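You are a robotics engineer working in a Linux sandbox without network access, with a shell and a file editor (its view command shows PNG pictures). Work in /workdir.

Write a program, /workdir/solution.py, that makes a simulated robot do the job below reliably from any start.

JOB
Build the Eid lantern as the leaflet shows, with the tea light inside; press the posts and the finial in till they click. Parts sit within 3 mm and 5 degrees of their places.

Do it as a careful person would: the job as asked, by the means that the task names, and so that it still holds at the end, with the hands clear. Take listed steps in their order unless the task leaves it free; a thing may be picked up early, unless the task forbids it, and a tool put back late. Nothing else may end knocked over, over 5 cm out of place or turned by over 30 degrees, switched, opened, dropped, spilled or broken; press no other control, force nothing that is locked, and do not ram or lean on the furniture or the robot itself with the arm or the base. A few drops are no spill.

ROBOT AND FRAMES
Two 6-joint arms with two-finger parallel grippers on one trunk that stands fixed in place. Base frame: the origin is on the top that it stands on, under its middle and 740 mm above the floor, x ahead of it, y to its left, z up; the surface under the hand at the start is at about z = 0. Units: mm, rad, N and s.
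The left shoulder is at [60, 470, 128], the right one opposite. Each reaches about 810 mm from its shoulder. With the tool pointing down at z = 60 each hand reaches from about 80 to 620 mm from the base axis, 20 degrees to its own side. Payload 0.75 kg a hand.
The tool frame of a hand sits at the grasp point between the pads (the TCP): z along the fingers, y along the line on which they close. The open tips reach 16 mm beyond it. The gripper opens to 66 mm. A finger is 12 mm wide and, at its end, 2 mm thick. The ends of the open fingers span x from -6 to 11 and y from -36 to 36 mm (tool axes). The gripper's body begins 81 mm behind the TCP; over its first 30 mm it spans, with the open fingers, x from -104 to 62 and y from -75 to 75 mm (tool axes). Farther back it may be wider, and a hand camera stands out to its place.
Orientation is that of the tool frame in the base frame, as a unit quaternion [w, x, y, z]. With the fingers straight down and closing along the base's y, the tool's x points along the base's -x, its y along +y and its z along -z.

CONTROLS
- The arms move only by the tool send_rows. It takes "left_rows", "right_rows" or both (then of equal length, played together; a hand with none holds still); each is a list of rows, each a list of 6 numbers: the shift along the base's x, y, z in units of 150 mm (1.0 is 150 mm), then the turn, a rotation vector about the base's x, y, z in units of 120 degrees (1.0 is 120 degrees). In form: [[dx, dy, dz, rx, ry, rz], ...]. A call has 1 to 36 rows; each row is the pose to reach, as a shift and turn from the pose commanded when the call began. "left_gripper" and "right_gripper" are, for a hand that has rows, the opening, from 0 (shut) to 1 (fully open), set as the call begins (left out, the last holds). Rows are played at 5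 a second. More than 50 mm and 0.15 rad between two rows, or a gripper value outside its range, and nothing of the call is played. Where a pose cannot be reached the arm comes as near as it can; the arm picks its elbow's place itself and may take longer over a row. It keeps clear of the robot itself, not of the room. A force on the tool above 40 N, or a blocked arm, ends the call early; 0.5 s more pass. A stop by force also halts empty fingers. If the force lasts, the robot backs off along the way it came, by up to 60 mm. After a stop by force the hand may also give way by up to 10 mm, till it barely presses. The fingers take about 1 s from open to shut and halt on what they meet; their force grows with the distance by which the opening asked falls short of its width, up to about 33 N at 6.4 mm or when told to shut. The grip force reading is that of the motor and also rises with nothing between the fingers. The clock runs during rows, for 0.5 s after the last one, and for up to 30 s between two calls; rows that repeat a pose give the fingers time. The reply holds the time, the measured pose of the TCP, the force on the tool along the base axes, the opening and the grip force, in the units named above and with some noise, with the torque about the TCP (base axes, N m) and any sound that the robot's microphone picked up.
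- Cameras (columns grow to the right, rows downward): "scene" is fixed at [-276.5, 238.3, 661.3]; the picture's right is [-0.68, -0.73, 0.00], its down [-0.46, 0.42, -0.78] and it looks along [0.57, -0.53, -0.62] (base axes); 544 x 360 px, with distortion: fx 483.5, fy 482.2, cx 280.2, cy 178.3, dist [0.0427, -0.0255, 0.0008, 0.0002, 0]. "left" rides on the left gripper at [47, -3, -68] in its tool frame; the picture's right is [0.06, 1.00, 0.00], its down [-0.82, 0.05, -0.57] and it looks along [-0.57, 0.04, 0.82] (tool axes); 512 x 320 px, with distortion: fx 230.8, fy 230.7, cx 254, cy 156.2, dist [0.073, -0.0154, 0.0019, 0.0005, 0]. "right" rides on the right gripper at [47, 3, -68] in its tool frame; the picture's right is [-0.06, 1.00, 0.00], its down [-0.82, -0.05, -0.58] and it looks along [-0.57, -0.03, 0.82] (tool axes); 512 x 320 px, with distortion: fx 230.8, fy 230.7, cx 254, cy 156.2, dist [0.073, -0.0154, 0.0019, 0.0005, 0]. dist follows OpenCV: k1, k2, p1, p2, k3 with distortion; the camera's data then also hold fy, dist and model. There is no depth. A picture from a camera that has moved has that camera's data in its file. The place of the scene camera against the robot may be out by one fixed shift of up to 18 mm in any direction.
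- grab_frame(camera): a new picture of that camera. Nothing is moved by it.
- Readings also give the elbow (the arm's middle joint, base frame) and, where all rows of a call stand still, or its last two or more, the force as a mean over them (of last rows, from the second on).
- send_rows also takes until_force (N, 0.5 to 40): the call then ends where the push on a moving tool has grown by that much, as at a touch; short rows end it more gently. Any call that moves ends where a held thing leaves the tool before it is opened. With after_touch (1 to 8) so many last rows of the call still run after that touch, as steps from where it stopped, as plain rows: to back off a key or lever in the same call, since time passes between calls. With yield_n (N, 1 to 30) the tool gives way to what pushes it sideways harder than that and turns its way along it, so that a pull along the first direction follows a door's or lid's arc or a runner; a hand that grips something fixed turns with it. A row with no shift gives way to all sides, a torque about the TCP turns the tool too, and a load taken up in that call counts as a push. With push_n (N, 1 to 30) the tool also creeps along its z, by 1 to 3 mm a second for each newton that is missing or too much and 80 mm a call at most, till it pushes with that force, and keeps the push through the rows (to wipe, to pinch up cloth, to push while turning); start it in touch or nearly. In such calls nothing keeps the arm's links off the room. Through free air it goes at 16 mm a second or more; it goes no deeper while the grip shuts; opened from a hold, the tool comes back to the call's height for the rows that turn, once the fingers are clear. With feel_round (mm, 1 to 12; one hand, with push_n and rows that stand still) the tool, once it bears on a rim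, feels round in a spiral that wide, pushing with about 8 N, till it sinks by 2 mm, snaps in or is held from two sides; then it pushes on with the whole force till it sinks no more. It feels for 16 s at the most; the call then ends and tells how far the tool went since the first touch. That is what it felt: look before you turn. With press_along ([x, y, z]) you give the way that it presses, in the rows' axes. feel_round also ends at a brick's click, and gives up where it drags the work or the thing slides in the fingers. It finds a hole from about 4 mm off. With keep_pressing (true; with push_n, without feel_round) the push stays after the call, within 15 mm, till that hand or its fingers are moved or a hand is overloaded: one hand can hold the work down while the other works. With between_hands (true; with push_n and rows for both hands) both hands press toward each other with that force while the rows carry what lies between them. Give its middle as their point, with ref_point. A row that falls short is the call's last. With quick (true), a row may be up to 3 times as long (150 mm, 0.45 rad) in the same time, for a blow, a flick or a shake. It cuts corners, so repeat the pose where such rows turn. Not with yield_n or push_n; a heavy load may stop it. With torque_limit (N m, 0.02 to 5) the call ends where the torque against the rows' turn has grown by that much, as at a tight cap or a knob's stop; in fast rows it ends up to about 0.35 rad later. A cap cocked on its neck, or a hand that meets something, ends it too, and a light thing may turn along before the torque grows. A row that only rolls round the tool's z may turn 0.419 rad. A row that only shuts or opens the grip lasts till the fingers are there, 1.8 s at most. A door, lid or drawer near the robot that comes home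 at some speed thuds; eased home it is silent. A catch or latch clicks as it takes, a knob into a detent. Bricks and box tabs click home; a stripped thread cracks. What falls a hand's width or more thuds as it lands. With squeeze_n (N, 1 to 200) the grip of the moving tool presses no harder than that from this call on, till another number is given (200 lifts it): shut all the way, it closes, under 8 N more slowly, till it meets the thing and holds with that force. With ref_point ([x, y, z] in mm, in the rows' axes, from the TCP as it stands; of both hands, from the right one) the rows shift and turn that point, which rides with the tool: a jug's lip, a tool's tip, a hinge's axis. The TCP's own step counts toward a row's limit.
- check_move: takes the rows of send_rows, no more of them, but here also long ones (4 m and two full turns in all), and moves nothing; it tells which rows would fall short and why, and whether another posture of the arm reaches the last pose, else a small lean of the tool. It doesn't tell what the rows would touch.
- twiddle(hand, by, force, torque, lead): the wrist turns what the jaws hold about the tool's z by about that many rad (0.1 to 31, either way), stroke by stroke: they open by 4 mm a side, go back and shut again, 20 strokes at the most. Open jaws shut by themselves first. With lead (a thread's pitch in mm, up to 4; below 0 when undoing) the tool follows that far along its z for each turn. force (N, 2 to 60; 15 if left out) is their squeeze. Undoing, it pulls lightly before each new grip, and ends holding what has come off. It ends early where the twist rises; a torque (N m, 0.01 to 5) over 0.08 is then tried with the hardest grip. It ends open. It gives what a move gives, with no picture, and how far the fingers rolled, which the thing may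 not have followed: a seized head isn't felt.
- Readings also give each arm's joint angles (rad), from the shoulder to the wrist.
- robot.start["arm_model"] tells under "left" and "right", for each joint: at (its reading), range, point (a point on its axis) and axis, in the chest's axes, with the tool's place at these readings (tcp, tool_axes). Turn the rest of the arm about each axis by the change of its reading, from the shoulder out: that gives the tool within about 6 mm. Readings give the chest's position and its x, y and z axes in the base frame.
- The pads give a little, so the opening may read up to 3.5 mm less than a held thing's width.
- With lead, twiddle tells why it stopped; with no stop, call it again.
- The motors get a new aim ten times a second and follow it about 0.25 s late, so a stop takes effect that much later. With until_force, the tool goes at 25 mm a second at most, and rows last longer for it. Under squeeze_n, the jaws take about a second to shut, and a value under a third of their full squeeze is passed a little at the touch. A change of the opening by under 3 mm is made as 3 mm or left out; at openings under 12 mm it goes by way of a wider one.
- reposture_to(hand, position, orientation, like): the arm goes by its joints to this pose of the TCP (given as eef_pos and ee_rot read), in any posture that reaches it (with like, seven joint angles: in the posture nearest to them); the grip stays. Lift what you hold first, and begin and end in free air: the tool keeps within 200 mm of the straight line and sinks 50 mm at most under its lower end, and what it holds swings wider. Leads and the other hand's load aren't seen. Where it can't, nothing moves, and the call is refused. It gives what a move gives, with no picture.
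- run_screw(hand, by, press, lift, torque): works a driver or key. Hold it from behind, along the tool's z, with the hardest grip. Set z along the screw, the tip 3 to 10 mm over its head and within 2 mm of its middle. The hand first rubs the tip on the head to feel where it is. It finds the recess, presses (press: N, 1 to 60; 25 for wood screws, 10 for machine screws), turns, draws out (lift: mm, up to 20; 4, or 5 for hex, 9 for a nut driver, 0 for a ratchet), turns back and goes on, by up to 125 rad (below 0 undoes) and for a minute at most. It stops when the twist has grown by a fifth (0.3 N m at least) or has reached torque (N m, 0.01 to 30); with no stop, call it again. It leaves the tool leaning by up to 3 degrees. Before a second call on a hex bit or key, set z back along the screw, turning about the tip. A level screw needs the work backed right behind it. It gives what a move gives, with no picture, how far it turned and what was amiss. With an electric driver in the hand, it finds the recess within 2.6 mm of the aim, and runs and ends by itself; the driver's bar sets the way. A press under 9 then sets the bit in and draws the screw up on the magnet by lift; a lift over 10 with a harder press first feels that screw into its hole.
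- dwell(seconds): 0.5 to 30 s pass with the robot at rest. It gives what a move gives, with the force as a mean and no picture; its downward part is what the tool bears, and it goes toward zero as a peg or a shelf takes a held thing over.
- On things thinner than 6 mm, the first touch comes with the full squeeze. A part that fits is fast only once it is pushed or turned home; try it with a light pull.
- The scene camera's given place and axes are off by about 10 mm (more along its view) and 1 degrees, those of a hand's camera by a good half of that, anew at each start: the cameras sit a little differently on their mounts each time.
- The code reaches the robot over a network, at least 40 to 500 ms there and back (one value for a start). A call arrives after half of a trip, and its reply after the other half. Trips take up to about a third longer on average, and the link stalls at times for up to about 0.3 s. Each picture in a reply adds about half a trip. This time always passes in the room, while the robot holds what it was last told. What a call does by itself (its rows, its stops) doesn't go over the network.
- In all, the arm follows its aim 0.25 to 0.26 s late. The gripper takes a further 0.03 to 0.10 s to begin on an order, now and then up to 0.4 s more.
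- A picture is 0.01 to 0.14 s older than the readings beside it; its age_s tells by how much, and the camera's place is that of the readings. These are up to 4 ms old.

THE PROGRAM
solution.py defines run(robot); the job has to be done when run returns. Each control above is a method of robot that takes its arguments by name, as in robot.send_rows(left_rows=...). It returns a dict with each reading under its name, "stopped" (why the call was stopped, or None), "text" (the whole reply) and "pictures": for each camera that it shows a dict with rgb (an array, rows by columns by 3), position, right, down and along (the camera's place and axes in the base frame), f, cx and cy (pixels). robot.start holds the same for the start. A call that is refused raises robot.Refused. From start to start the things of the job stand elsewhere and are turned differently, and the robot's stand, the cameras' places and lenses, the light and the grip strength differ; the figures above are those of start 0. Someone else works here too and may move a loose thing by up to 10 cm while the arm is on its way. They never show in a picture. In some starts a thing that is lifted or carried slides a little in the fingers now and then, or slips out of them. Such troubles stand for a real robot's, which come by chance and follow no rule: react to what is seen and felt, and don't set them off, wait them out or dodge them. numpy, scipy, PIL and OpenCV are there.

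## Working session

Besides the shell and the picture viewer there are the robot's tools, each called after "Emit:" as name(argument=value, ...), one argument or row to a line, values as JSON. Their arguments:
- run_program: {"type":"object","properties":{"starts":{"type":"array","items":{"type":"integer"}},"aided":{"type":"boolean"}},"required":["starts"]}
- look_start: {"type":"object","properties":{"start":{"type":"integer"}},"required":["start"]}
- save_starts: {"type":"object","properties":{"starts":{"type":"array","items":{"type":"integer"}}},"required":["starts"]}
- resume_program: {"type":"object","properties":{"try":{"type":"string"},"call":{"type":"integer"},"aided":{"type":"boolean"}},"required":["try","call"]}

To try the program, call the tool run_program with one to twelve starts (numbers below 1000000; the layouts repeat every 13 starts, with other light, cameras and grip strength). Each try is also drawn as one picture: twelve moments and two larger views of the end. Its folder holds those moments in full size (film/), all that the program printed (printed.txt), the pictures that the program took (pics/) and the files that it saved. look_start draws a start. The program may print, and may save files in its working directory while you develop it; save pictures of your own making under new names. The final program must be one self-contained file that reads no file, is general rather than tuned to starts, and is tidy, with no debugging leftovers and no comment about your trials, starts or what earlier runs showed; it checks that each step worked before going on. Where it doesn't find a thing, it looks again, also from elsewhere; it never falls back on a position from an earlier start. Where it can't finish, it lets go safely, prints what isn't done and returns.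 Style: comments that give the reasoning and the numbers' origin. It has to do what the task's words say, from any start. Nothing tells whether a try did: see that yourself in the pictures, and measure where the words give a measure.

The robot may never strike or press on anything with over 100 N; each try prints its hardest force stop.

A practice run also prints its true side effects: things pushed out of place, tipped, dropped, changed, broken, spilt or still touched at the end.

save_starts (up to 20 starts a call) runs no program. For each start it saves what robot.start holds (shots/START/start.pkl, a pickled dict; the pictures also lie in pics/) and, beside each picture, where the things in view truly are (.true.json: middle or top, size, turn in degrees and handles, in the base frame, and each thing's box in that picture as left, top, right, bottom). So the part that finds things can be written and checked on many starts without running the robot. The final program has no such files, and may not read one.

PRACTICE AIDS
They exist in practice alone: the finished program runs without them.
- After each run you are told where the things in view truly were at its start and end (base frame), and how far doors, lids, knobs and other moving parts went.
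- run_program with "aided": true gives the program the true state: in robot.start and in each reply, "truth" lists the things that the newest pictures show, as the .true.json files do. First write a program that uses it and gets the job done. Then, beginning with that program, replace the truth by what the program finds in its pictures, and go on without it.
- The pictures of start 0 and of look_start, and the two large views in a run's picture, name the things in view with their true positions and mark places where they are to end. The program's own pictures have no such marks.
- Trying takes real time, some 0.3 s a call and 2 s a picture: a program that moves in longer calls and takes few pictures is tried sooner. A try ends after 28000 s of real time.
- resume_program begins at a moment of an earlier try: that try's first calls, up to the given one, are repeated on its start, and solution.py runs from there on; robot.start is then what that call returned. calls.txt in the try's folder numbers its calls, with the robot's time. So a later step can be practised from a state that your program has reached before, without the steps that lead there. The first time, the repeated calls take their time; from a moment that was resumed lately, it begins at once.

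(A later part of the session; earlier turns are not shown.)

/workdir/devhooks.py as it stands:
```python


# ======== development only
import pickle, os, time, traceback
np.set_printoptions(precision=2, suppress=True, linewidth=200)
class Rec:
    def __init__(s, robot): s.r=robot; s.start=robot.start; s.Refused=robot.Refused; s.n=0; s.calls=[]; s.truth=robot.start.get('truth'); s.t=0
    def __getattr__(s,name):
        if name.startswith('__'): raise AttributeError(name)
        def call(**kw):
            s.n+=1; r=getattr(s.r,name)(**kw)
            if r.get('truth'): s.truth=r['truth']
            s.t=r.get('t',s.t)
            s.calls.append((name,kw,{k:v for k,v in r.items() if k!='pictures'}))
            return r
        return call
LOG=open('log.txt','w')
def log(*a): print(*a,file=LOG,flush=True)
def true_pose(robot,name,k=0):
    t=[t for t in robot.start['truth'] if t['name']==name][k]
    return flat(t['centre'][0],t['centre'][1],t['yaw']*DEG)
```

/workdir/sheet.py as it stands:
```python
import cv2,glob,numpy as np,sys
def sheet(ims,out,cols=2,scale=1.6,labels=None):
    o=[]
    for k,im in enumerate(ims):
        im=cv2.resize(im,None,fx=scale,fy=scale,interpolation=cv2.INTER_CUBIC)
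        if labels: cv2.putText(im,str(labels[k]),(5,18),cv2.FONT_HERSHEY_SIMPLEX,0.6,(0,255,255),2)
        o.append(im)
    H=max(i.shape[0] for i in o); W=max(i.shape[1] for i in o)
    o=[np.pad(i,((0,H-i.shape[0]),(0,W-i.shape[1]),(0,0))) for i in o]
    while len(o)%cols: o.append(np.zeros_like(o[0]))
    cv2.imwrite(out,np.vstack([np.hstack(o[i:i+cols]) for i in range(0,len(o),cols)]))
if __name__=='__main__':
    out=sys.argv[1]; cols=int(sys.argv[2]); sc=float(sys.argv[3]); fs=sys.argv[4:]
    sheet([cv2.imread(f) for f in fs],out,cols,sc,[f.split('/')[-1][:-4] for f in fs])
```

```bash
cd /workdir; ls; ls src runs; cat build.sh; cat src/a_head.py; cat src/b_vision.py
```

```text
__pycache__
build.sh
dev.py
devhooks.py
geofit.py
kin.py
m_base.py
m_common.py
m_finger.py
m_joint.py
m_joint2.py
m_joint3.py
m_joint4.py
m_kin.py
m_lag.py
m_rack.py
m_roof.py
pics
plot.py
runs
sheet.py
shots
solution.py
src
start0
tmp
x_joint.py
x_press.py
runs:
002_start4
003_start0
004_start0
005_start0
006_start0
007_start0
008_start0
009_start0
010_start0
011_start0

src:
a_head.py
b_vision.py
c_shapes.py
d_arm.py
#!/bin/bash
# build.sh [experiment file]: with a file, a development build; without, the final program
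cd /workdir
if [ -n "$1" ]; then cat src/*.py devhooks.py "$@" > solution.py; else cat src/*.py > solution.py; fi
python3 -m py_compile solution.py && wc -l solution.py
import cv2
import numpy as np
from scipy.spatial import ConvexHull
from scipy.spatial.transform import Rotation


# ---------------------------------------------------------------- rigid motions (4 x 4, mm and rad)

X, Y, Z = np.eye(3)
DEG = np.pi / 180


def pose(R=None, p=(0, 0, 0)):
    T = np.eye(4)
    if R is not None:
        T[:3, :3] = R
    T[:3, 3] = p
    return T


def shift(x=0.0, y=0.0, z=0.0):
    return pose(p=(x, y, z))


def turn(rotvec):
    return pose(cv2.Rodrigues(np.array(rotvec, float))[0])


def flat(x, y, yaw, z=0.0):
    """An upright pose."""
    return shift(x, y, z) @ turn(Z * yaw)


def nudge(v):
    """The pose for six numbers: a shift and a rotation vector."""
    return pose(turn(v[3:6])[:3, :3], v[:3])


def six(T):
    return np.r_[T[:3, 3], Rotation.from_matrix(T[:3, :3]).as_rotvec()]


def inv(T):
    return pose(T[:3, :3].T, -T[:3, :3].T @ T[:3, 3])


def apply(T, points):
    return np.asarray(points, float) @ T[:3, :3].T + T[:3, 3]


def unit(v):
    return v / np.maximum(np.linalg.norm(v, axis=-1, keepdims=True), 1e-12)


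def wrap(angle, period=2 * np.pi):
    return (angle + period / 2) % period - period / 2


def yaw_of(T):
    return np.arctan2(T[1, 0] - T[0, 1], T[0, 0] + T[1, 1])


def tilt_of(T):
    return np.arccos(np.clip(T[2, 2], -1, 1))


def gap(A, B):
    """The shift and the rotation vector, in the outer frame's axes, that take pose A to pose B."""
    return np.r_[B[:3, 3] - A[:3, 3], Rotation.from_matrix(B[:3, :3] @ A[:3, :3].T).as_rotvec()]


def moved(T, v):
    """The reverse of gap()."""
    return pose(turn(v[3:])[:3, :3] @ T[:3, :3], T[:3, 3] + v[:3])


# ---------------------------------------------------------------- pictures and colours

# Colours as (log R/G, log B/G) in a picture balanced on the table top, with how far they stray
# between light and shade. Hue survives shading far better than brightness does.
TABLE_HUE = np.array([0.10, -0.215])
COLOURS = {
    "gold": ((0.25, -0.85), (0.13, 0.27)),
    "green": ((-0.52, -0.20), (0.20, 0.16)),
    "purple": ((0.42, 0.70), (0.20, 0.28)),
    "felt": ((-0.07, 0.13), (0.07, 0.11)),
    "wood": ((0.25, -0.33), (0.10, 0.15)),
    "white": ((0.01, -0.04), (0.045, 0.075)),
    "black": ((0.01, -0.02), (0.15, 0.2)),
    "any": ((0.0, 0.0), (1e3, 1e3)),
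}
COLOUR_NAMES = list(COLOURS)
HUE_MEAN = np.array([COLOURS[n][0] for n in COLOUR_NAMES])
HUE_SPREAD = np.array([COLOURS[n][1] for n in COLOUR_NAMES])


def hue(rgb):
    """Log colour ratios; the offset of 4 grey levels keeps the grain of dark pixels from ruling."""
    logs = np.log(rgb + 4.0)
    return np.stack([logs[..., 0] - logs[..., 1], logs[..., 2] - logs[..., 1]], -1)


def likeness(rgb, colour):
    """0 to 1: how well pixels fit a colour (an index, or an array of them that broadcasts)."""
    like = np.exp(-0.5 * (((hue(rgb) - HUE_MEAN[colour]) / HUE_SPREAD[colour]) ** 2).sum(-1))
    dark = np.clip((95 - rgb.max(-1)) / 35, 0, 1)
    return np.where(colour == COLOUR_NAMES.index("black"), like * dark, like)


def table_gains(pictures):
    """Channel gains that give the table top, the commonest bright warm hue, its standard colour."""
    pixels = np.vstack([cv2.blur(rgb, (5, 5))[:110:3, ::3].reshape(-1, 3) for rgb in pictures]).astype(float)
    hues = hue(pixels)
    near = (pixels[:, 1] > 80) & (np.abs(hues - TABLE_HUE) < (0.17, 0.15)).all(1)
    if near.sum() < 200:
        return np.ones(3)
    centre = np.median(hues[near], 0)
    for _ in range(6):
        inner = near & (np.abs(hues - centre) < 0.06).all(1)
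        if inner.sum() > 50:
            centre = hues[inner].mean(0)
    red, blue = np.exp(TABLE_HUE - centre)
    return np.array([red, 1, blue]) * np.clip(150 / np.median(pixels[near, 1]), 0.7, 1.4)


class Picture:
    """One picture with its lens. `read` is the camera's pose as the robot gives it."""

    def __init__(self, data, gains=1.0):
        self.rgb = (data["rgb"] * gains).astype(np.float32)
        self.size = np.array(self.rgb.shape[1::-1])
        self.focal = np.array([data["f"], data.get("fy", data["f"])])
        self.centre = np.array([data["cx"], data["cy"]])
        self.dist = np.array(data.get("dist", np.zeros(5)), float)
        axes = np.array([data["right"], data["down"], data["along"]]).T
        self.read = pose(Rotation.from_matrix(axes).as_matrix(), data["position"])
        self._maps = {}

    def project(self, points):
        """Camera-frame points to pixels. Far outside the view the lens polynomial is held still."""
        xy = points[..., :2] / np.maximum(points[..., 2:], 1.0)
        x, y = xy[..., 0], xy[..., 1]
        r2 = np.minimum(x * x + y * y, 2.5)
        k1, k2, p1, p2, k3 = self.dist
        radial = 1 + r2 * (k1 + r2 * (k2 + r2 * k3))
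        xs, ys = np.clip(x, -2, 2), np.clip(y, -2, 2)
        bent = np.stack([x * radial + 2 * p1 * xs * ys + p2 * (r2 + 2 * xs * xs),
                         y * radial + p1 * (r2 + 2 * ys * ys) + 2 * p2 * xs * ys], -1)
        return bent * self.focal + self.centre

    def rays(self, pixels):
        """Pixels to camera-frame directions with z = 1."""
        K = np.array([[self.focal[0], 0, self.centre[0]], [0, self.focal[1], self.centre[1]], [0, 0, 1]])
        xy = cv2.undistortPoints(np.array(pixels, float).reshape(-1, 1, 2), K, self.dist)[:, 0]
        return np.c_[xy, np.ones(len(xy))]

    def inside(self, pixels, margin=0):
        return ((pixels >= margin) & (pixels <= self.size - 1 - margin)).all(-1)

    def sample(self, pixels, image=None):
        image = self.rgb if image is None else image
        grid = pixels.reshape(pixels.shape[0], -1, 2).astype(np.float32)
        out = cv2.remap(image, grid, None, cv2.INTER_LINEAR, borderMode=cv2.BORDER_REPLICATE)
        return out.reshape(pixels.shape[:-1] + image.shape[2:])

    def map(self, colour):
        """The likeness of every pixel to a named colour."""
        if colour not in self._maps:
            smooth = cv2.GaussianBlur(self.rgb, (0, 0), 0.8)
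            self._maps[colour] = likeness(smooth, COLOUR_NAMES.index(colour)).astype(np.float32)
        return self._maps[colour]


# ---------------------------------------------------------------- shapes: edges to look for, solids that hide

class Shape:
    """A rigid thing. Each edge has two sides, each a face's (normal, way into the face, colour)."""

    def __init__(self):
        self.edges, self.solids, self.corners, self.patches = [], [], np.zeros((0, 3)), []
        self._table = None

    def solid(self, points):
        """A convex block that hides what lies behind it."""
        points = np.array(points, float)
        self.solids.append((np.unique(ConvexHull(points).equations.round(4), axis=0), points))
        self.corners = np.vstack([self.corners, points])
        return self

    def mesh(self, faces, creases=False):
        """Edges from (corners, colour) faces, anticlockwise from outside. An edge between two faces of one
        colour counts only as an outline, unless it is sharp and `creases` says that shading shows it."""
        sides = {}
        for corners, colour in faces:
            corners = np.array(corners, float)
            normal = unit(np.cross(corners - corners[0], np.roll(corners, -1, 0) - corners[0]).sum(0))
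            for a, b in zip(corners, np.roll(corners, -1, 0)):
                key = tuple(sorted([tuple(a.round(3)), tuple(b.round(3))]))
                sides.setdefault(key, []).append((normal, unit(np.cross(normal, b - a)), colour))
        for (a, b), both in sides.items():
            if len(both) == 2 and a != b:
                shaded = creases and both[0][0] @ both[1][0] < 0.85
                self.edges.append((a, b, both[0], both[1], shaded or both[0][2] != both[1][2]))
        return self

    def stack(self, rings, colours, hides=True, creases=False):
        """A body through rings of corners, from the bottom up. `colours` names the bottom, each band
        and the top; a bottom or top named None is left open, so that its rim is not looked for."""
        rings = [np.array(r, float) for r in rings]
        faces = [(rings[0][::-1], colours[0]), (rings[-1], colours[-1])]
        for low, high, colour in zip(rings, rings[1:], colours[1:]):
            n = len(low)
            faces += [([low[i], low[(i + 1) % n], high[(i + 1) % n], high[i]], colour) for i in range(n)]
            if hides and abs(high - low)[:, 2].max() > 0:
                self.solid(np.vstack([low, high]))
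        return self.mesh([f for f in faces if f[1]], creases)

    def line(self, a, b, normal, way, colour, other="any"):
        """A border on a flat face: `colour` lies on the side that `way` points to."""
        normal, way = np.array(normal, float), np.array(way, float)
        self.edges.append((a, b, (normal, way, colour), (normal, -way, other), True))
        return self

    def patch(self, colour, points, weight=1.0):
        """Level points that show this colour from above, or with a weight below 0 do not show it."""
        self.patches.append((colour, np.array(points, float), weight))
        return self

    def table(self):
        if self._table is None:
            t = {"a": [e[0] for e in self.edges], "b": [e[1] for e in self.edges],
                 "normal": [(e[2][0], e[3][0]) for e in self.edges],
                 "way": [(e[2][1], e[3][1]) for e in self.edges],
                 "colour": [[COLOUR_NAMES.index(side[2]) for side in e[2:4]] for e in self.edges],
                 "crease": [e[4] for e in self.edges]}
            self._table = {k: np.array(v) for k, v in t.items()}
        return self._table

    def hides(self, eye, points, margin):
        """Which points (own frame) lie behind this shape, grown by `margin` mm, as seen from `eye`."""
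        hidden = np.zeros(len(points), bool)
        ray = points - eye
        for planes, _ in self.solids:
            height = planes[:, :3] @ eye + planes[:, 3] - margin
            rate = ray @ planes[:, :3].T
            t = -height / np.where(np.abs(rate) < 1e-9, 1e-9, rate)
            enter = np.where(rate < 0, t, 0).max(1)
            hidden |= enter < np.where(rate >= 0, t, 1).min(1).clip(max=1)
        return hidden


def square(half, z, half_y=None, at=(0, 0)):
    half_y = half if half_y is None else half_y
    return [(at[0] + sx * half, at[1] + sy * half_y, z) for sx, sy in ((-1, -1), (1, -1), (1, 1), (-1, 1))]


def circle(radius, z, n=24):
    angles = np.arange(n) * 2 * np.pi / n
    radius *= 1 + (1 - np.cos(np.pi / n)) / 2  # corners outside by as much as the flats are inside
    return np.c_[radius * np.cos(angles), radius * np.sin(angles), np.full(n, float(z))]


def border(corners, step=9.0):
    """Points along the sides of a polygon."""
    corners = np.array(corners, float)
    return np.vstack([np.linspace(a, b, int(np.linalg.norm(b - a) / step) + 1, endpoint=False)
                      for a, b in zip(corners, np.roll(corners, -1, 0))])


class Marks:
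    """Points on the edges of one shape that show in one picture, some 3 px apart."""

    def __init__(self, picture, shape, T, others, step=3.0):
        t = shape.table()
        eye = inv(T)[:3, 3]
        sight = unit(eye - (t["a"] + t["b"]) / 2)
        facing = np.einsum("ejk,ek->ej", t["normal"], sight)
        shows = facing > 0
        both = shows.all(1)
        edge = np.flatnonzero(shows.any(1) & (~both | t["crease"]))
        ends = picture.project(apply(T, np.stack([t["a"][edge], t["b"][edge]])))
        count = np.clip(np.linalg.norm(ends[1] - ends[0], axis=1) / step + 0.5, 1, 70).astype(int)
        along = np.concatenate([(np.arange(n) + 0.5) / n for n in count] or [[]])[:, None]
        edge = np.repeat(edge, count)
        side = np.where(both, 0, shows[:, 1])[edge]
        points = t["a"][edge] * (1 - along) + t["b"][edge] * along
        seen = apply(T, points)
        pixel = picture.project(seen)
        tangent = unit(picture.project(apply(T, points + 0.1 * unit(t["b"] - t["a"])[edge])) - pixel)
        normal = tangent[:, ::-1] * (1, -1)
        inward = picture.project(apply(T, points + 0.1 * t["way"][edge, side])) - pixel
        normal *= np.where((normal * inward).sum(1) > 0, -1, 1)[:, None]
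        keep = (seen[:, 2] > 15) & picture.inside(pixel, 3) & ~shape.hides(eye, points, -0.25)
        # An edge is left out within 3 px of a nearer thing, whose own outline would be taken for it.
        for other, U in others:
            if keep.any():
                to_other = inv(U)
                depth = max(np.linalg.norm(apply(U, other.corners), axis=1).min(), 40)
                nearer = seen[keep] - 4 * unit(seen[keep])
                keep[keep] = ~other.hides(to_other[:3, 3], apply(to_other, nearer), 3 * depth / picture.focal[0])
        self.picture, self.points, self.pixel = picture, points[keep], pixel[keep]
        self.normal, self.edge = normal[keep], edge[keep]
        self.inner = t["colour"][edge, side][keep]
        self.outer = np.where(both[edge], t["colour"][edge, 1], COLOUR_NAMES.index("any"))[keep]

    def search(self, reach):
        """Along each mark's normal, rate every half pixel as a step from its inner to its outer colour."""
        self.steps = np.arange(-reach - 2, reach + 2.01, 0.5)
        if not len(self.points):
            self.rating = self.peak = np.zeros((0, len(self.steps) - 8))
            self.steps = self.steps[4:-4]
            return self
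        line = self.pixel[:, None] + self.steps[None, :, None] * self.normal[:, None]
        aside = (self.normal[:, ::-1] * (1, -1))[:, None]
        profile = sum(self.picture.sample(line + k * aside) for k in (-1, 0, 1)) / 3
        slope = np.linalg.norm(profile[:, 3:] + profile[:, 2:-1] - profile[:, 1:-2] - profile[:, :-3], axis=2)
        slope = (slope[:, 1:] + slope[:, :-1]) / 4
        before, here, after = slope[:, 1:-3], slope[:, 2:-2], slope[:, 3:-1]
        near, far = profile[:, :-8], profile[:, 8:]
        inner, outer = self.inner[:, None], self.outer[:, None]
        fits = np.sqrt(likeness(near, inner) * likeness(far, outer))
        ends = np.where(inner == outer, 1, 1 - 0.8 * likeness(far, inner))
        self.steps = self.steps[4:-4]
        # 8 grey levels per pixel is well above the grain and below the faintest real edge.
        self.rating = here ** 2 / (here ** 2 + 8.0 ** 2) * fits * ends * self.picture.inside(line[:, 4:-4], 2)
        self.rating *= (here >= before) & (here > after)
        self.peak = self.steps + 0.25 * (after - before) / np.maximum(2 * here - before - after, 1e-6)
        return self

    def offsets(self, T):
        return ((self.picture.project(apply(T, self.points)) - self.pixel) * self.normal).sum(1)

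    def choose(self, T, width):
        """For each mark the best rated step near where pose T puts it: its place and its weight."""
        if not len(self.points):
            return np.zeros(0), np.zeros(0)
        weight = self.rating / (1 + ((self.peak - self.offsets(T)[:, None]) / width) ** 2) ** 2
        best = weight.argmax(1)
        rows = np.arange(len(best))
        return self.peak[rows, best], weight[rows, best]


class Fit:
    """Moves parameters till the edges of shapes lie on the edges in pictures.

    `scene(x)` lists (picture, shape, pose in the camera's frame, whether to fit it); things in one
    picture hide each other. `spread` is how far each parameter is expected to lie from `prior`.
    After the fit, `found[i]` is the share of item i's marks with a matching edge, `count[i]` the
    number of its marks, and `cov` the covariance of `x`.
    """

    PIXEL_SIGMA = 0.6  # generous, since the errors of neighbouring marks are not independent

    def __init__(self, scene, start, spread, reaches=(8, 4, 2), prior=None):
        x = np.array(start, float)
        prior = x.copy() if prior is None else np.array(prior, float)
        spread = np.array(spread, float)
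        stiff = np.linalg.inv(spread) if spread.ndim == 2 else np.diag(spread ** -2.0)
        delta = np.minimum(np.diag(stiff) ** -0.5 * 0.01, 1e-3)
        for reach in reaches:
            items = scene(x)
            self.marks = {i: Marks(pic, shape, T, [(o[1], o[2]) for j, o in enumerate(items)
                                                   if j != i and o[0] is pic and o[1].solids]).search(reach)
                          for i, (pic, shape, T, wanted) in enumerate(items) if wanted}
            now = self._offsets(items)
            slopes = np.stack([(self._offsets(scene(x + d)) - now) / d.sum() for d in np.diag(delta)], 1)
            for width in np.array([0.8, 0.6, 0.45, 0.35]) * reach:
                chosen = [m.choose(items[i][2], max(width, 0.8)) for i, m in self.marks.items()]
                goal, weight = (np.concatenate(c) for c in zip(*chosen))
                weighted = slopes.T * weight / max(self.PIXEL_SIGMA, 0.15 * reach) ** 2
                self.cov = np.linalg.inv(weighted @ slopes + stiff)
                x = x + self.cov @ (weighted @ (goal - self._offsets(items)) + stiff @ (prior - x))
                items = scene(x)
        self.x, self.items, self.found, self.count = x, items, {}, {}
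        for i, m in self.marks.items():
            self.count[i] = len(m.points)
            self.found[i] = (m.choose(items[i][2], 1.5)[1] > 0.15).sum() / max(len(m.points), 1)

    def _offsets(self, items):
        return np.concatenate([m.offsets(items[i][2]) for i, m in self.marks.items()])
```

```bash
cd /workdir; cat src/c_shapes.py; cat src/d_arm.py; cat devhooks.py; cat dev.py
```

```text
# ---------------------------------------------------------------- the things (mm, measured in close-up pictures)

def finger_shape(side):
    """One finger in the tool frame, with its tip's inner face on y = 0: a wedge and its wide root."""
    def points(*p):
        return np.array(p, float) * (1, side, 1)
    near, far, outer = points((9.1, -0.2, 12.9), (-0.8, -0.2, 12.9), (9.1, 1.6, 12.9))
    outer_back, far_back = points((18.6, 22.6, -35), (-18.3, 4.7, -35))
    shape = Shape().line(outer, outer_back, (1, 0, -0.3), -side * Y, "black")
    shape.line(far, far_back, (0, -side, -0.3), X, "black").line(near, far, (0, -side, -0.3), -Z, "black")
    shape.solid(points((9, 0, 12.8), (-0.7, 0, 12.8), (9, 1.5, 12.8), (-0.7, 1.5, 12.8),
                       (19.5, 5.3, -40), (19.5, 24.6, -40), (-30, 8.3, -68), (-30, 34, -68)))
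    return shape.solid(points(*[(x, y, z) for x, z in ((19.5, -40), (25, -44), (27, -54), (22, -66), (0, -66))
                                for y in (6, 27)]))


FINGERS = [(side, finger_shape(side)) for side in (1, -1)]
FINGERTIP = np.array([4.2, 0, 12.9])


def fingers_in(picture, camera_in_tool, opening, wanted=False):
    return [(picture, shape, inv(camera_in_tool) @ shift(y=side * opening / 2), wanted) for side, shape in FINGERS]


def find_mount(pictures, nominal):
    """The camera's true place on the hand, from the outline of the fully open fingers."""
    def scene(x):
        return [item for p in pictures for item in fingers_in(p, nominal @ nudge(x), 66.0, True)]
    fits = [Fit(scene, [0, 0, ahead, 0, 0, 0], [4, 4, 9] + [0.5 * DEG] * 3, (30, 20, 12, 6, 3, 2), np.zeros(6))
            for ahead in (0, -14, 14)]
    best = max(fits, key=lambda f: min(f.found.values()))
    return nominal @ nudge(best.x), min(best.found.values())


BASE_TOP, BOARD_TOP = 18.0, 8.0
SOCKETS = [shift(42 * sx, 42 * sy, BASE_TOP) for sx, sy in ((1, 1), (1, -1), (-1, 1), (-1, -1))]
POST_LENGTH, PEG_LENGTH = 100.0, 12.0
POST_TOP = BASE_TOP + POST_LENGTH
PANEL_WIDTH, PANEL_HEIGHT, PANEL_THICKNESS = 75.0, 97.0, 2.0
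TEA_LIGHT_HEIGHT, RING_HEIGHT = 16.0, 4.0
COLLAR_TOP = 62.0
RACK_POSTS = [shift(x, y, 21) for y in (-40, -95) for x in (28, -28)]
RACK_PANELS = [shift(0, y, 8) for y in (12, 46, 80, 114)]


def base_shape():
    shape = Shape().stack([square(57, 0), square(57, BASE_TOP)], [None, "green", "green"])
    for socket in SOCKETS:
        mouth = apply(socket, square(7.1, 0))
        for a, b in zip(mouth, np.roll(mouth, -1, 0)):
            shape.line(a, b, Z, np.cross(unit(b - a), Z), "green")
    top = BASE_TOP + RING_HEIGHT
    ring = [circle(23.1, BASE_TOP), circle(23.1, top), circle(19.8, top), circle(19.8, BASE_TOP)]
    shape.stack(ring, [None, "gold", "gold", "gold", None], hides=False)
    shape.patch("green", np.vstack([border(square(52, BASE_TOP)), circle(31, BASE_TOP)]))
    shape.patch("green", border(square(66, BASE_TOP / 2)), -1)
    return shape.patch("gold", circle(21.5, top), 0.7).patch("gold", circle(8, top), -0.5)


def post_shape():
    """16 mm square with a groove 3 wide and 4 deep in each face; the origin is at its shoulder."""
    face = np.array([(7.9, -7.9, 0), (7.9, -1.5, 0), (4, -1.5, 0), (4, 1.5, 0), (7.9, 1.5, 0)])
    outline = np.vstack([apply(turn(Z * k * np.pi / 2), face) for k in range(4)])
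    shape = Shape().stack([outline, outline + POST_LENGTH * Z], ["gold"] * 3, hides=False)
    for half, at in [(4, (0, 0))] + [(3.2, (4.7 * sx, 4.7 * sy)) for sx in (1, -1) for sy in (1, -1)]:
        shape.solid(square(half, 0, at=at) + square(half, POST_LENGTH, at=at))
    return shape


def rack_shape():
    """A felt board with two wooden blocks, one for the posts and one for the panels."""
    shape = Shape().stack([square(62.5, z, 135) for z in (0, 7.7)], [None, "wood", "felt"])
    blocks = [(44.8, (0, -67.5)), (63.9, (0, 63))]
    for half, at in blocks:
        shape.stack([square(45.9, z, half, at) for z in (7.7, 21)], ["wood"] * 3)
    shape.patch("felt", np.vstack([border(square(55, 7.7, 129)), border(square(40, 7.7, 8, (0, -122)))]))
    shape.patch("felt", border(square(71, 4, 143)), -1)
    shape.patch("felt", np.vstack([border(square(36, 21, half - 9, at)) for half, at in blocks]), -1)
    return shape.patch("gold", np.vstack([apply(at, square(4, 50)) for at in RACK_POSTS]), 0.3)


def panel_shape(colour):
    """Printed on both faces (x across, z up from its foot), with white cut edges."""
    low, high = (square(PANEL_WIDTH / 2, z, PANEL_THICKNESS / 2) for z in (0, PANEL_HEIGHT))
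    walls = [([low[i], low[(i + 1) % 4], high[(i + 1) % 4], high[i]], ("white" if i % 2 else colour))
             for i in range(4)]
    return Shape().mesh(walls + [(low[::-1], "white"), (high, "white")]).solid(low + high)


def tea_light_shape():
    top = TEA_LIGHT_HEIGHT
    shape = Shape().stack([circle(19, 0), circle(19, top)], ["white"] * 3, creases=True)
    flame = [circle(r, z, 12) for r, z in ((2.5, top), (4.4, 22), (4.2, 27), (0.7, 35.7))]
    shape.stack(flame, [None, "gold", "gold", "gold", None])
    shape.patch("white", np.vstack([circle(11, top), circle(15, top)])).patch("white", circle(29, top / 2), -1)
    return shape.patch("gold", circle(1.5, 25, 4), 0.3)


def roof_shape():
    """A green pyramid on a gold eave, with a gold collar round the finial's hole."""
    shape = Shape().stack([square(57, 5), square(57, 11), square(53.1, 11), square(15.5, 42.5)],
                          [None, "gold", "gold", "green", None], creases=True)
    collar = [circle(14.1, 42.5), circle(14.1, COLLAR_TOP), circle(4.2, COLLAR_TOP), circle(4.2, 52)]
    shape.stack(collar, ["green", "gold", "gold", "any", None], hides=False, creases=True)
    shape.solid(np.vstack(collar[:2]))
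    shape.patch("gold", circle(9, COLLAR_TOP)).patch("gold", border(square(55, 11)), 0.5)
    return shape.patch("green", border(square(46, 17))).patch("green", border(square(64, 11)), -1)


def finial_shape():
    """A round-tipped peg under a barrel, and on it a crescent in the x-z plane; the origin is at its shoulder."""
    profile = ((1.5, -9.8), (3.2, -8.4), (4, -6), (4, 0), (9, 0), (9, 13.5), (3, 16.5))
    shape = Shape().stack([circle(r, z, 20) for r, z in profile], ["gold"] * 7 + [None])
    outer = [(11.7 * np.sin(a), 28 - 11.7 * np.cos(a)) for a in np.linspace(-126, 126, 17) * DEG]
    inner = [(9 * np.sin(a), 32.8 - 9 * np.cos(a)) for a in np.linspace(-103, 103, 17) * DEG]
    # Each ring is one cut across the crescent, from horn to horn.
    cuts = [[(xo, -1.5, zo), (xo, 1.5, zo), (xi, 1.5, zi), (xi, -1.5, zi)] for (xo, zo), (xi, zi) in zip(outer, inner)]
    return shape.stack(cuts, ["gold"] * 18)


BASE, POST, RACK, TEA_LIGHT = base_shape(), post_shape(), rack_shape(), tea_light_shape()
ROOF, FINIAL = roof_shape(), finial_shape()
PANELS = {colour: panel_shape(colour) for colour in ("purple", "green")}


# ---------------------------------------------------------------- the arm

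class Trouble(Exception):
    """A step did not work; the text says what was seen or felt."""


def about_z(angle):
    c, s = np.cos(angle), np.sin(angle)
    return np.array([[c, -s, 0], [s, c, 0], [0, 0, 1]])


def about_y(angle):
    c, s = np.cos(angle), np.sin(angle)
    return np.array([[c, 0, s], [0, 1, 0], [-s, 0, c]])


def aimed(heading, lean=0.0, roll=0.0):
    """Fingers down, the camera looking toward `heading`; `lean` swings the tips that way, `roll` sideways."""
    return pose(about_z(heading)) @ turn(X * roll) @ pose(about_y(np.pi - lean))


def eased(rows):
    """Shares of a way for about that many full-speed rows, starting and ending gently."""
    n = int(np.ceil(rows))
    weights = np.ones(max(n, 1)) if n < 3 else np.r_[0.3, 0.7, np.ones(n - 2), 0.7, 0.3]
    return np.cumsum(weights) / weights.sum()


class Arm:
    """One arm: waist, shoulder, elbow, forearm roll, wrist pitch and wrist roll, all 0 when it points up.

    Poses handed in and out are true ones: the readings corrected by `errors`, which the pictures teach.
    """

    # A joint comes to rest off its aim by droop and by friction against the way it came, each with a
    # part that grows with the joint's load. These are first guesses (rad); every free move refines them.
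    LAG = np.array([[0, -6, 0, 0], [3, 3, 13, -13], [0, 0, 9, -7], [-1, -2, 0, 0], [2, -3, 0, 0], [0, -4, 0, 0]]) * 1e-3
    LAG_SPREAD = np.array([3, 3, 5, 4]) * 1e-3
    LAG_SCATTER = 2.5e-3
    # N m per rad, from pressing on the table.
    STIFFNESS = np.array([43, 265, 227, 78, 37, 10.4])
    # Joint zero errors (6), sag of joints 2 to 5 under their load (4), the hand's seat (6).
    ERROR_SPREAD = np.r_[0.2 * DEG, [1.5 * DEG] * 2, [3 * DEG] * 3, [0.6 * DEG] * 4, [1.5] * 3, [0.3 * DEG] * 3]

    def __init__(self, robot, side):
        self.robot, self.side = robot, side
        model = robot.start["arm_model"][side]
        _, shoulder, _, elbow, _, wrist, _ = np.array(model["point"])
        self.shoulder = shoulder + robot.start["chest position"]
        self.upper, self.fore = np.linalg.norm(elbow - shoulder), np.linalg.norm(wrist - elbow)
        self.hand = np.linalg.norm(model["tcp"] - wrist)
        outward = unit((wrist - shoulder) * (1, 1, 0))
        self.crook = np.arctan2((elbow - shoulder) @ outward, (elbow - shoulder)[2]) - model["at"][1]
        # Kept 0.08 rad off the stops, and off the straight elbow, where the arm loses its way out.
        self.limits = np.delete(model["range"], 2, 0) + (0.08, -0.08)
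        self.limits[2, 0] = 0.55
        self.errors = np.zeros(len(self.ERROR_SPREAD))
        self.lag, self.lag_cov = self.LAG.copy(), np.tile(np.diag(self.LAG_SPREAD ** 2), (6, 1, 1))
        self.q, self.way = np.array([0, 0, 0, 0, 1.0, 0]), np.zeros(6)
        self._take(robot.start)
        self.aim = self.q.copy()
        self.gains, self.mount, self._mounts = 1.0, None, []
        self.clicks, self.stopped = 0, None

    # ---- kinematics

    def frames(self, q):
        """The read pose of the tool, the joints' axes and a point on each."""
        waist = about_z(q[0])
        elbow = self.shoulder + waist @ about_y(q[1] + self.crook)[:, 2] * self.upper
        forearm = waist @ about_y(q[1] + q[2])
        wrist = elbow + forearm[:, 2] * self.fore
        rolled = forearm @ about_z(q[3])
        R = rolled @ about_y(q[4]) @ about_z(q[5])
        axes = np.array([Z, waist[:, 1], waist[:, 1], forearm[:, 2], rolled[:, 1], R[:, 2]])
        points = np.array([self.shoulder, self.shoulder, elbow, wrist, wrist, wrist])
        return pose(R, wrist + R[:, 2] * self.hand), axes, points

    def load(self, q):
        """The weight's torque on each joint, as the lever of the hand's middle over 300 mm."""
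        T, axes, points = self.frames(q)
        arms = T[:3, 3] - 100 * T[:3, 2] - points
        return (axes[:, 1] * arms[:, 0] - axes[:, 0] * arms[:, 1]) / 300 * (0, 1, 1, 1, 1, 0)

    def inverse(self, T, near):
        """The joints for a read pose, in the wrist posture nearest to `near`; None if out of reach."""
        x, y, z = T[:3, 3] - T[:3, 2] * self.hand - self.shoulder
        span, a, b = np.linalg.norm((x, y, z)), self.upper, self.fore
        if not abs(a - b) < span < a + b:
            return None
        waist, slant = np.arctan2(y, x), np.arctan2(np.hypot(x, y), z)
        shoulder = slant - np.arccos((a * a + span * span - b * b) / (2 * a * span)) - self.crook
        forearm = slant + np.arccos((b * b + span * span - a * a) / (2 * b * span))
        W = (about_z(waist) @ about_y(forearm)).T @ T[:3, :3]
        options = [np.array([waist, shoulder, forearm - shoulder, np.arctan2(s * W[1, 2], s * W[0, 2]),
                             s * tilt_of(W), np.arctan2(s * W[2, 1], -s * W[2, 0])]) for s in (1, -1)]
        return min(options, key=lambda q: abs(q[3] - near[3]) + abs(q[4] - near[4]))

    def tool(self, q=None, errors=None):
        """The true pose of the tool."""
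        q, errors = self.q if q is None else q, self.errors if errors is None else errors
        return self.frames(q + errors[:6] + np.r_[0, errors[6:10], 0] * self.load(q))[0] @ nudge(errors[10:])

    def joints_for(self, T, near=None):
        """The readings at which the tool is truly at T; None if the arm can't get there."""
        q = self.q if near is None else near
        for _ in range(4):
            q = self.inverse(T @ inv(self.tool(q)) @ self.frames(q)[0], q)
            if q is None:
                return None
        return q if ((q > self.limits[:, 0]) & (q < self.limits[:, 1])).all() else None

    # ---- moving

    def _take(self, reply):
        w, x, y, z = reply[self.side + "_ee_rot"]
        self.read = pose(Rotation.from_quat([x, y, z, w]).as_matrix(), reply[self.side + "_eef_pos"])
        self.q = self.inverse(self.read, self.q)
        self.opening = reply[self.side + "_opening"]
        self.force = np.array(reply.get(self.side + "_mean force", reply[self.side + "_ft_force"]))

    def wake(self):
        """Rows count from the commanded pose, which no reading tells; one absolute move makes it known."""
        T = shift(z=20) @ self.read
        x, y, z, w = Rotation.from_matrix(T[:3, :3]).as_quat()
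        self._take(self.robot.reposture_to(hand=self.side, position=T[:3, 3].tolist(), orientation=[w, x, y, z]))
        self.aim = self.inverse(T, self.q)

    def send(self, aims, opening=None, **options):
        """Play joint aims as rows. Returns False if the robot ended the call early."""
        if opening is not None:
            options[self.side + "_gripper"] = float(np.clip(opening / 66, 0, 1))
        aims = self._filled(aims)
        for first in range(0, len(aims), 36):
            begin, chunk = self.frames(self.aim)[0], aims[first:first + 36]
            rows = [(gap(begin, self.frames(aim)[0]) / np.repeat([150, 120 * DEG], 3)).tolist() for aim in chunk]
            reply = self.robot.send_rows(**{self.side + "_rows": rows}, **options)
            self._take(reply)
            self.clicks += "click" in reply["text"]
            self.stopped, self.aim = reply["stopped"], np.array(chunk[-1])
            if self.stopped:
                self.aim, self.way = self.q.copy(), np.zeros(6)
                return False
        return True

    def _filled(self, aims):
        """Put rows in between where two aims are farther apart than a row may be (50 mm, 0.15 rad)."""
        rows, last = [], self.aim
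        for aim in aims:
            step = gap(self.frames(last)[0], self.frames(aim)[0])
            n = int(max(np.linalg.norm(step[:3]) / 46, np.linalg.norm(step[3:]) / 0.14)) + 1
            rows += [last + (aim - last) * k / n for k in range(1, n + 1)]
            last = aim
        return rows

    def _terms(self, q, way):
        load = self.load(q)
        return np.c_[np.ones(6), way, load, way * abs(load)]

    def lag_at(self, q, way):
        return (self.lag * self._terms(q, way)).sum(1)

    def follow(self, path, free=True, **options):
        """Lead the joints through `path`, each aim ahead by what that joint needs in its direction."""
        aims, last, way, run = [], self.q, self.way.copy(), np.zeros(6)
        for q in path:
            # A joint is turned round only for 1.5 mrad or more; less is lost in the scatter.
            going = (np.abs(q - last) > 1.5e-3) | ((q - last) * way > 0)
            now = np.where(going, np.sign(q - last), way)
            run = np.where(now == way, run, 0) + going * np.abs(q - last)
            way, last = now, np.where(going, q, last)
            aims.append(last - self.lag_at(last, way))
        self.way = way
        if not self.send(aims + aims[-1:], **options):
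            return False
        terms = self._terms(self.q, way)
        surprise = self.q - self.aim - self.lag_at(self.q, way)
        for j in np.flatnonzero((run > 0.015) & (np.abs(surprise) < 0.02) & free):
            gain = self.lag_cov[j] @ terms[j] / (terms[j] @ self.lag_cov[j] @ terms[j] + self.LAG_SCATTER ** 2)
            self.lag[j] += gain * surprise[j]
            self.lag_cov[j] += 0.002 * np.diag(self.LAG_SPREAD ** 2) - np.outer(gain, terms[j] @ self.lag_cov[j])
        return True

    def arc_to(self, goal, speed=40.0):
        """The joints along a way to the joints `goal`, all turning at once, at up to `speed` mm a row."""
        probe = [self.frames(self.q + (goal - self.q) * s)[0] for s in np.linspace(0, 1, 9)]
        steps = np.array([gap(a, b) for a, b in zip(probe, probe[1:])])
        rows = max(np.linalg.norm(steps[:, :3], axis=1).max() / speed, np.linalg.norm(steps[:, 3:], axis=1).max() / 0.13)
        return [self.q + (goal - self.q) * s for s in eased(8 * rows)]

    def line_to(self, T, speed=20.0):
        """The joints along a straight way to T."""
        here = self.tool()
        step = gap(here, T)
        path = [self.q]
        for s in eased(max(np.linalg.norm(step[:3]) / speed, np.linalg.norm(step[3:]) / 0.1)):
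            path.append(self.joints_for(moved(here, step * s), path[-1]))
            if path[-1] is None:
                raise Trouble(f"the {self.side} hand cannot reach {T[:3, 3].round()}")
        return path[1:]

    def straight(self, T, speed=20.0, **options):
        return self.follow(self.line_to(T, speed), **options)

    def inch(self, down, aside=(0, 0), rows=1):
        """A small step down, and as far aside as shoulder and elbow can go without turning round.

        Turns of the commanded pose arrive in lumps of about 10 mrad and a joint that turns round is
        uncertain by a millimetre, while a plain shift with loaded joints is followed to 0.4 mm."""
        command = self.frames(self.aim)[0]
        outward = about_z(self.q[0])[:, 0]
        across = np.cross(Z, outward)
        aside = np.r_[aside, 0]

        def change(step):
            return self.inverse(shift(*step) @ command, self.aim) - self.aim
        sinking, reaching = change(-Z * down)[1:3], change(outward * (aside @ outward))[1:3]
        share = min([1.0] + [-0.9 * s / r for s, r in zip(sinking, reaching) if s * r < 0])
        step = -Z * down + outward * (aside @ outward) * share
        sideways = aside @ across
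        if abs(sideways) > 0.25:
            way = self.way.copy()
            way[0] = np.sign(sideways)
            slack = abs(self.q - self.aim - self.lag_at(self.q, way))[0] if way[0] != self.way[0] else 0
            radius = (command[:3, 3] - self.shoulder) @ outward
            step, self.way = step + across * (sideways + 0.8 * way[0] * slack * radius), way
        return self.send([self.aim + change(step * k / rows) for k in range(1, rows + 1)] + [self.aim + change(step)])

    def funnel(self, point, goal, step=3.0):
        """Sink till `point` (tool frame) is at `goal`, steering on the way. Returns what is still missing."""
        for _ in range(int((apply(self.tool(), point)[2] - goal[2]) / step) + 3):
            missing = goal - apply(self.tool(), point)
            if missing[2] > -0.6 or not self.inch(min(step, -missing[2]), 0.9 * missing[:2]):
                break
        return goal - apply(self.tool(), point)

    def push(self, point, newtons):
        """Press straight down through `point` (tool frame). A shift of the command would also push
        sideways, so each joint is aimed past its reading by just the torque that the force needs."""
        _, axes, points = self.frames(self.q)
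        torque = np.cross(axes, apply(self.read, point) - points) @ (-Z * newtons) / 1000
        self.way = np.where(np.abs(torque) > 0.05 * newtons, np.sign(torque), 0)
        aim = self.q - self.lag_at(self.q, self.way) + torque / self.STIFFNESS
        return self.send([(self.aim + aim) / 2, aim, aim, aim])

    def relax(self):
        """Take the force off without moving: each aim goes to the middle of its joint's slack."""
        self.way = np.zeros(6)
        aim = self.q - self.lag_at(self.q, self.way)
        return self.send([(self.aim + aim) / 2, aim, aim])

    def grip(self, opening, **options):
        """The fingers take a second from open to shut, and may begin half a second late."""
        travel = abs(opening - self.opening) / 66
        return self.send([self.aim] * (3 + int(5 * travel)), opening, **options)

    # ---- seeing

    def look(self):
        """A picture from this hand, with the joints at which it was taken."""
        picture = Picture(self.robot.grab_frame(camera=self.side)["pictures"][self.side], self.gains)
        # The camera's pose is given with more digits than the tool's, so it tells the joints better.
        self._mounts.append(six(inv(self.read) @ picture.read))
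        self.nominal_mount = nudge(np.mean(self._mounts, 0))
        self.q = picture.q = self.inverse(picture.read @ inv(self.nominal_mount), self.q)
        picture.opening = self.opening
        return picture

    def camera(self, picture, errors=None):
        return self.tool(picture.q, errors) @ self.mount


# ======== development only
import pickle, os, time, traceback
np.set_printoptions(precision=2, suppress=True, linewidth=200)
class Rec:
    def __init__(s, robot): s.r=robot; s.start=robot.start; s.Refused=robot.Refused; s.n=0; s.calls=[]; s.truth=robot.start.get('truth'); s.t=0
    def __getattr__(s,name):
        if name.startswith('__'): raise AttributeError(name)
        def call(**kw):
            s.n+=1; r=getattr(s.r,name)(**kw)
            if r.get('truth'): s.truth=r['truth']
            s.t=r.get('t',s.t)
            s.calls.append((name,kw,{k:v for k,v in r.items() if k!='pictures'}))
            return r
        return call
LOG=open('log.txt','w')
def log(*a): print(*a,file=LOG,flush=True)
def true_pose(robot,name,k=0):
    t=[t for t in robot.start['truth'] if t['name']==name][k]
    return flat(t['centre'][0],t['centre'][1],t['yaw']*DEG)
import glob, pickle, sys, json
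for f in sorted(glob.glob('/workdir/src/*.py')):
    exec(compile(open(f).read(), f, 'exec'))
np.set_printoptions(precision=2, suppress=True, linewidth=200)
from sheet import sheet
def qmat(q): return Rotation.from_quat([q[1],q[2],q[3],q[0]]).as_matrix()
def draw(fit, pic, scale=3, crop=None, gamma=0.75):
    im=(255*np.clip(pic.rgb/255,0,1)**gamma).astype(np.uint8)[:,:,::-1]
    im=cv2.resize(im,None,fx=scale,fy=scale,interpolation=cv2.INTER_CUBIC)
    for i,m in fit.marks.items():
        if m.picture is not pic or not len(m.points): continue
        T=fit.items[i][2]
        g,w=m.choose(T,1.5); uv=pic.project(apply(T,m.points))
        for p,ww in zip(uv,w):
            c=tuple(int(v) for v in ((p+0.5)*scale-0.5)*16)
            cv2.circle(im,c,16,(0,255,0) if ww>0.15 else (0,0,255),-1,cv2.LINE_AA,4)
    if crop is not None:
        x0,y0,x1,y1=[int(c*scale) for c in crop]; im=im[y0:y1,x0:x1]
    return im
def resid(fit):
    out=[]
    for i,m in fit.marks.items():
        T=fit.items[i][2]; g,w=m.choose(T,1.5); r=g-m.offsets(T); k=w>0.15
        out.append(r[k])
    r=np.concatenate(out); return float(np.sqrt(np.mean(r**2))) if len(r) else 0
```

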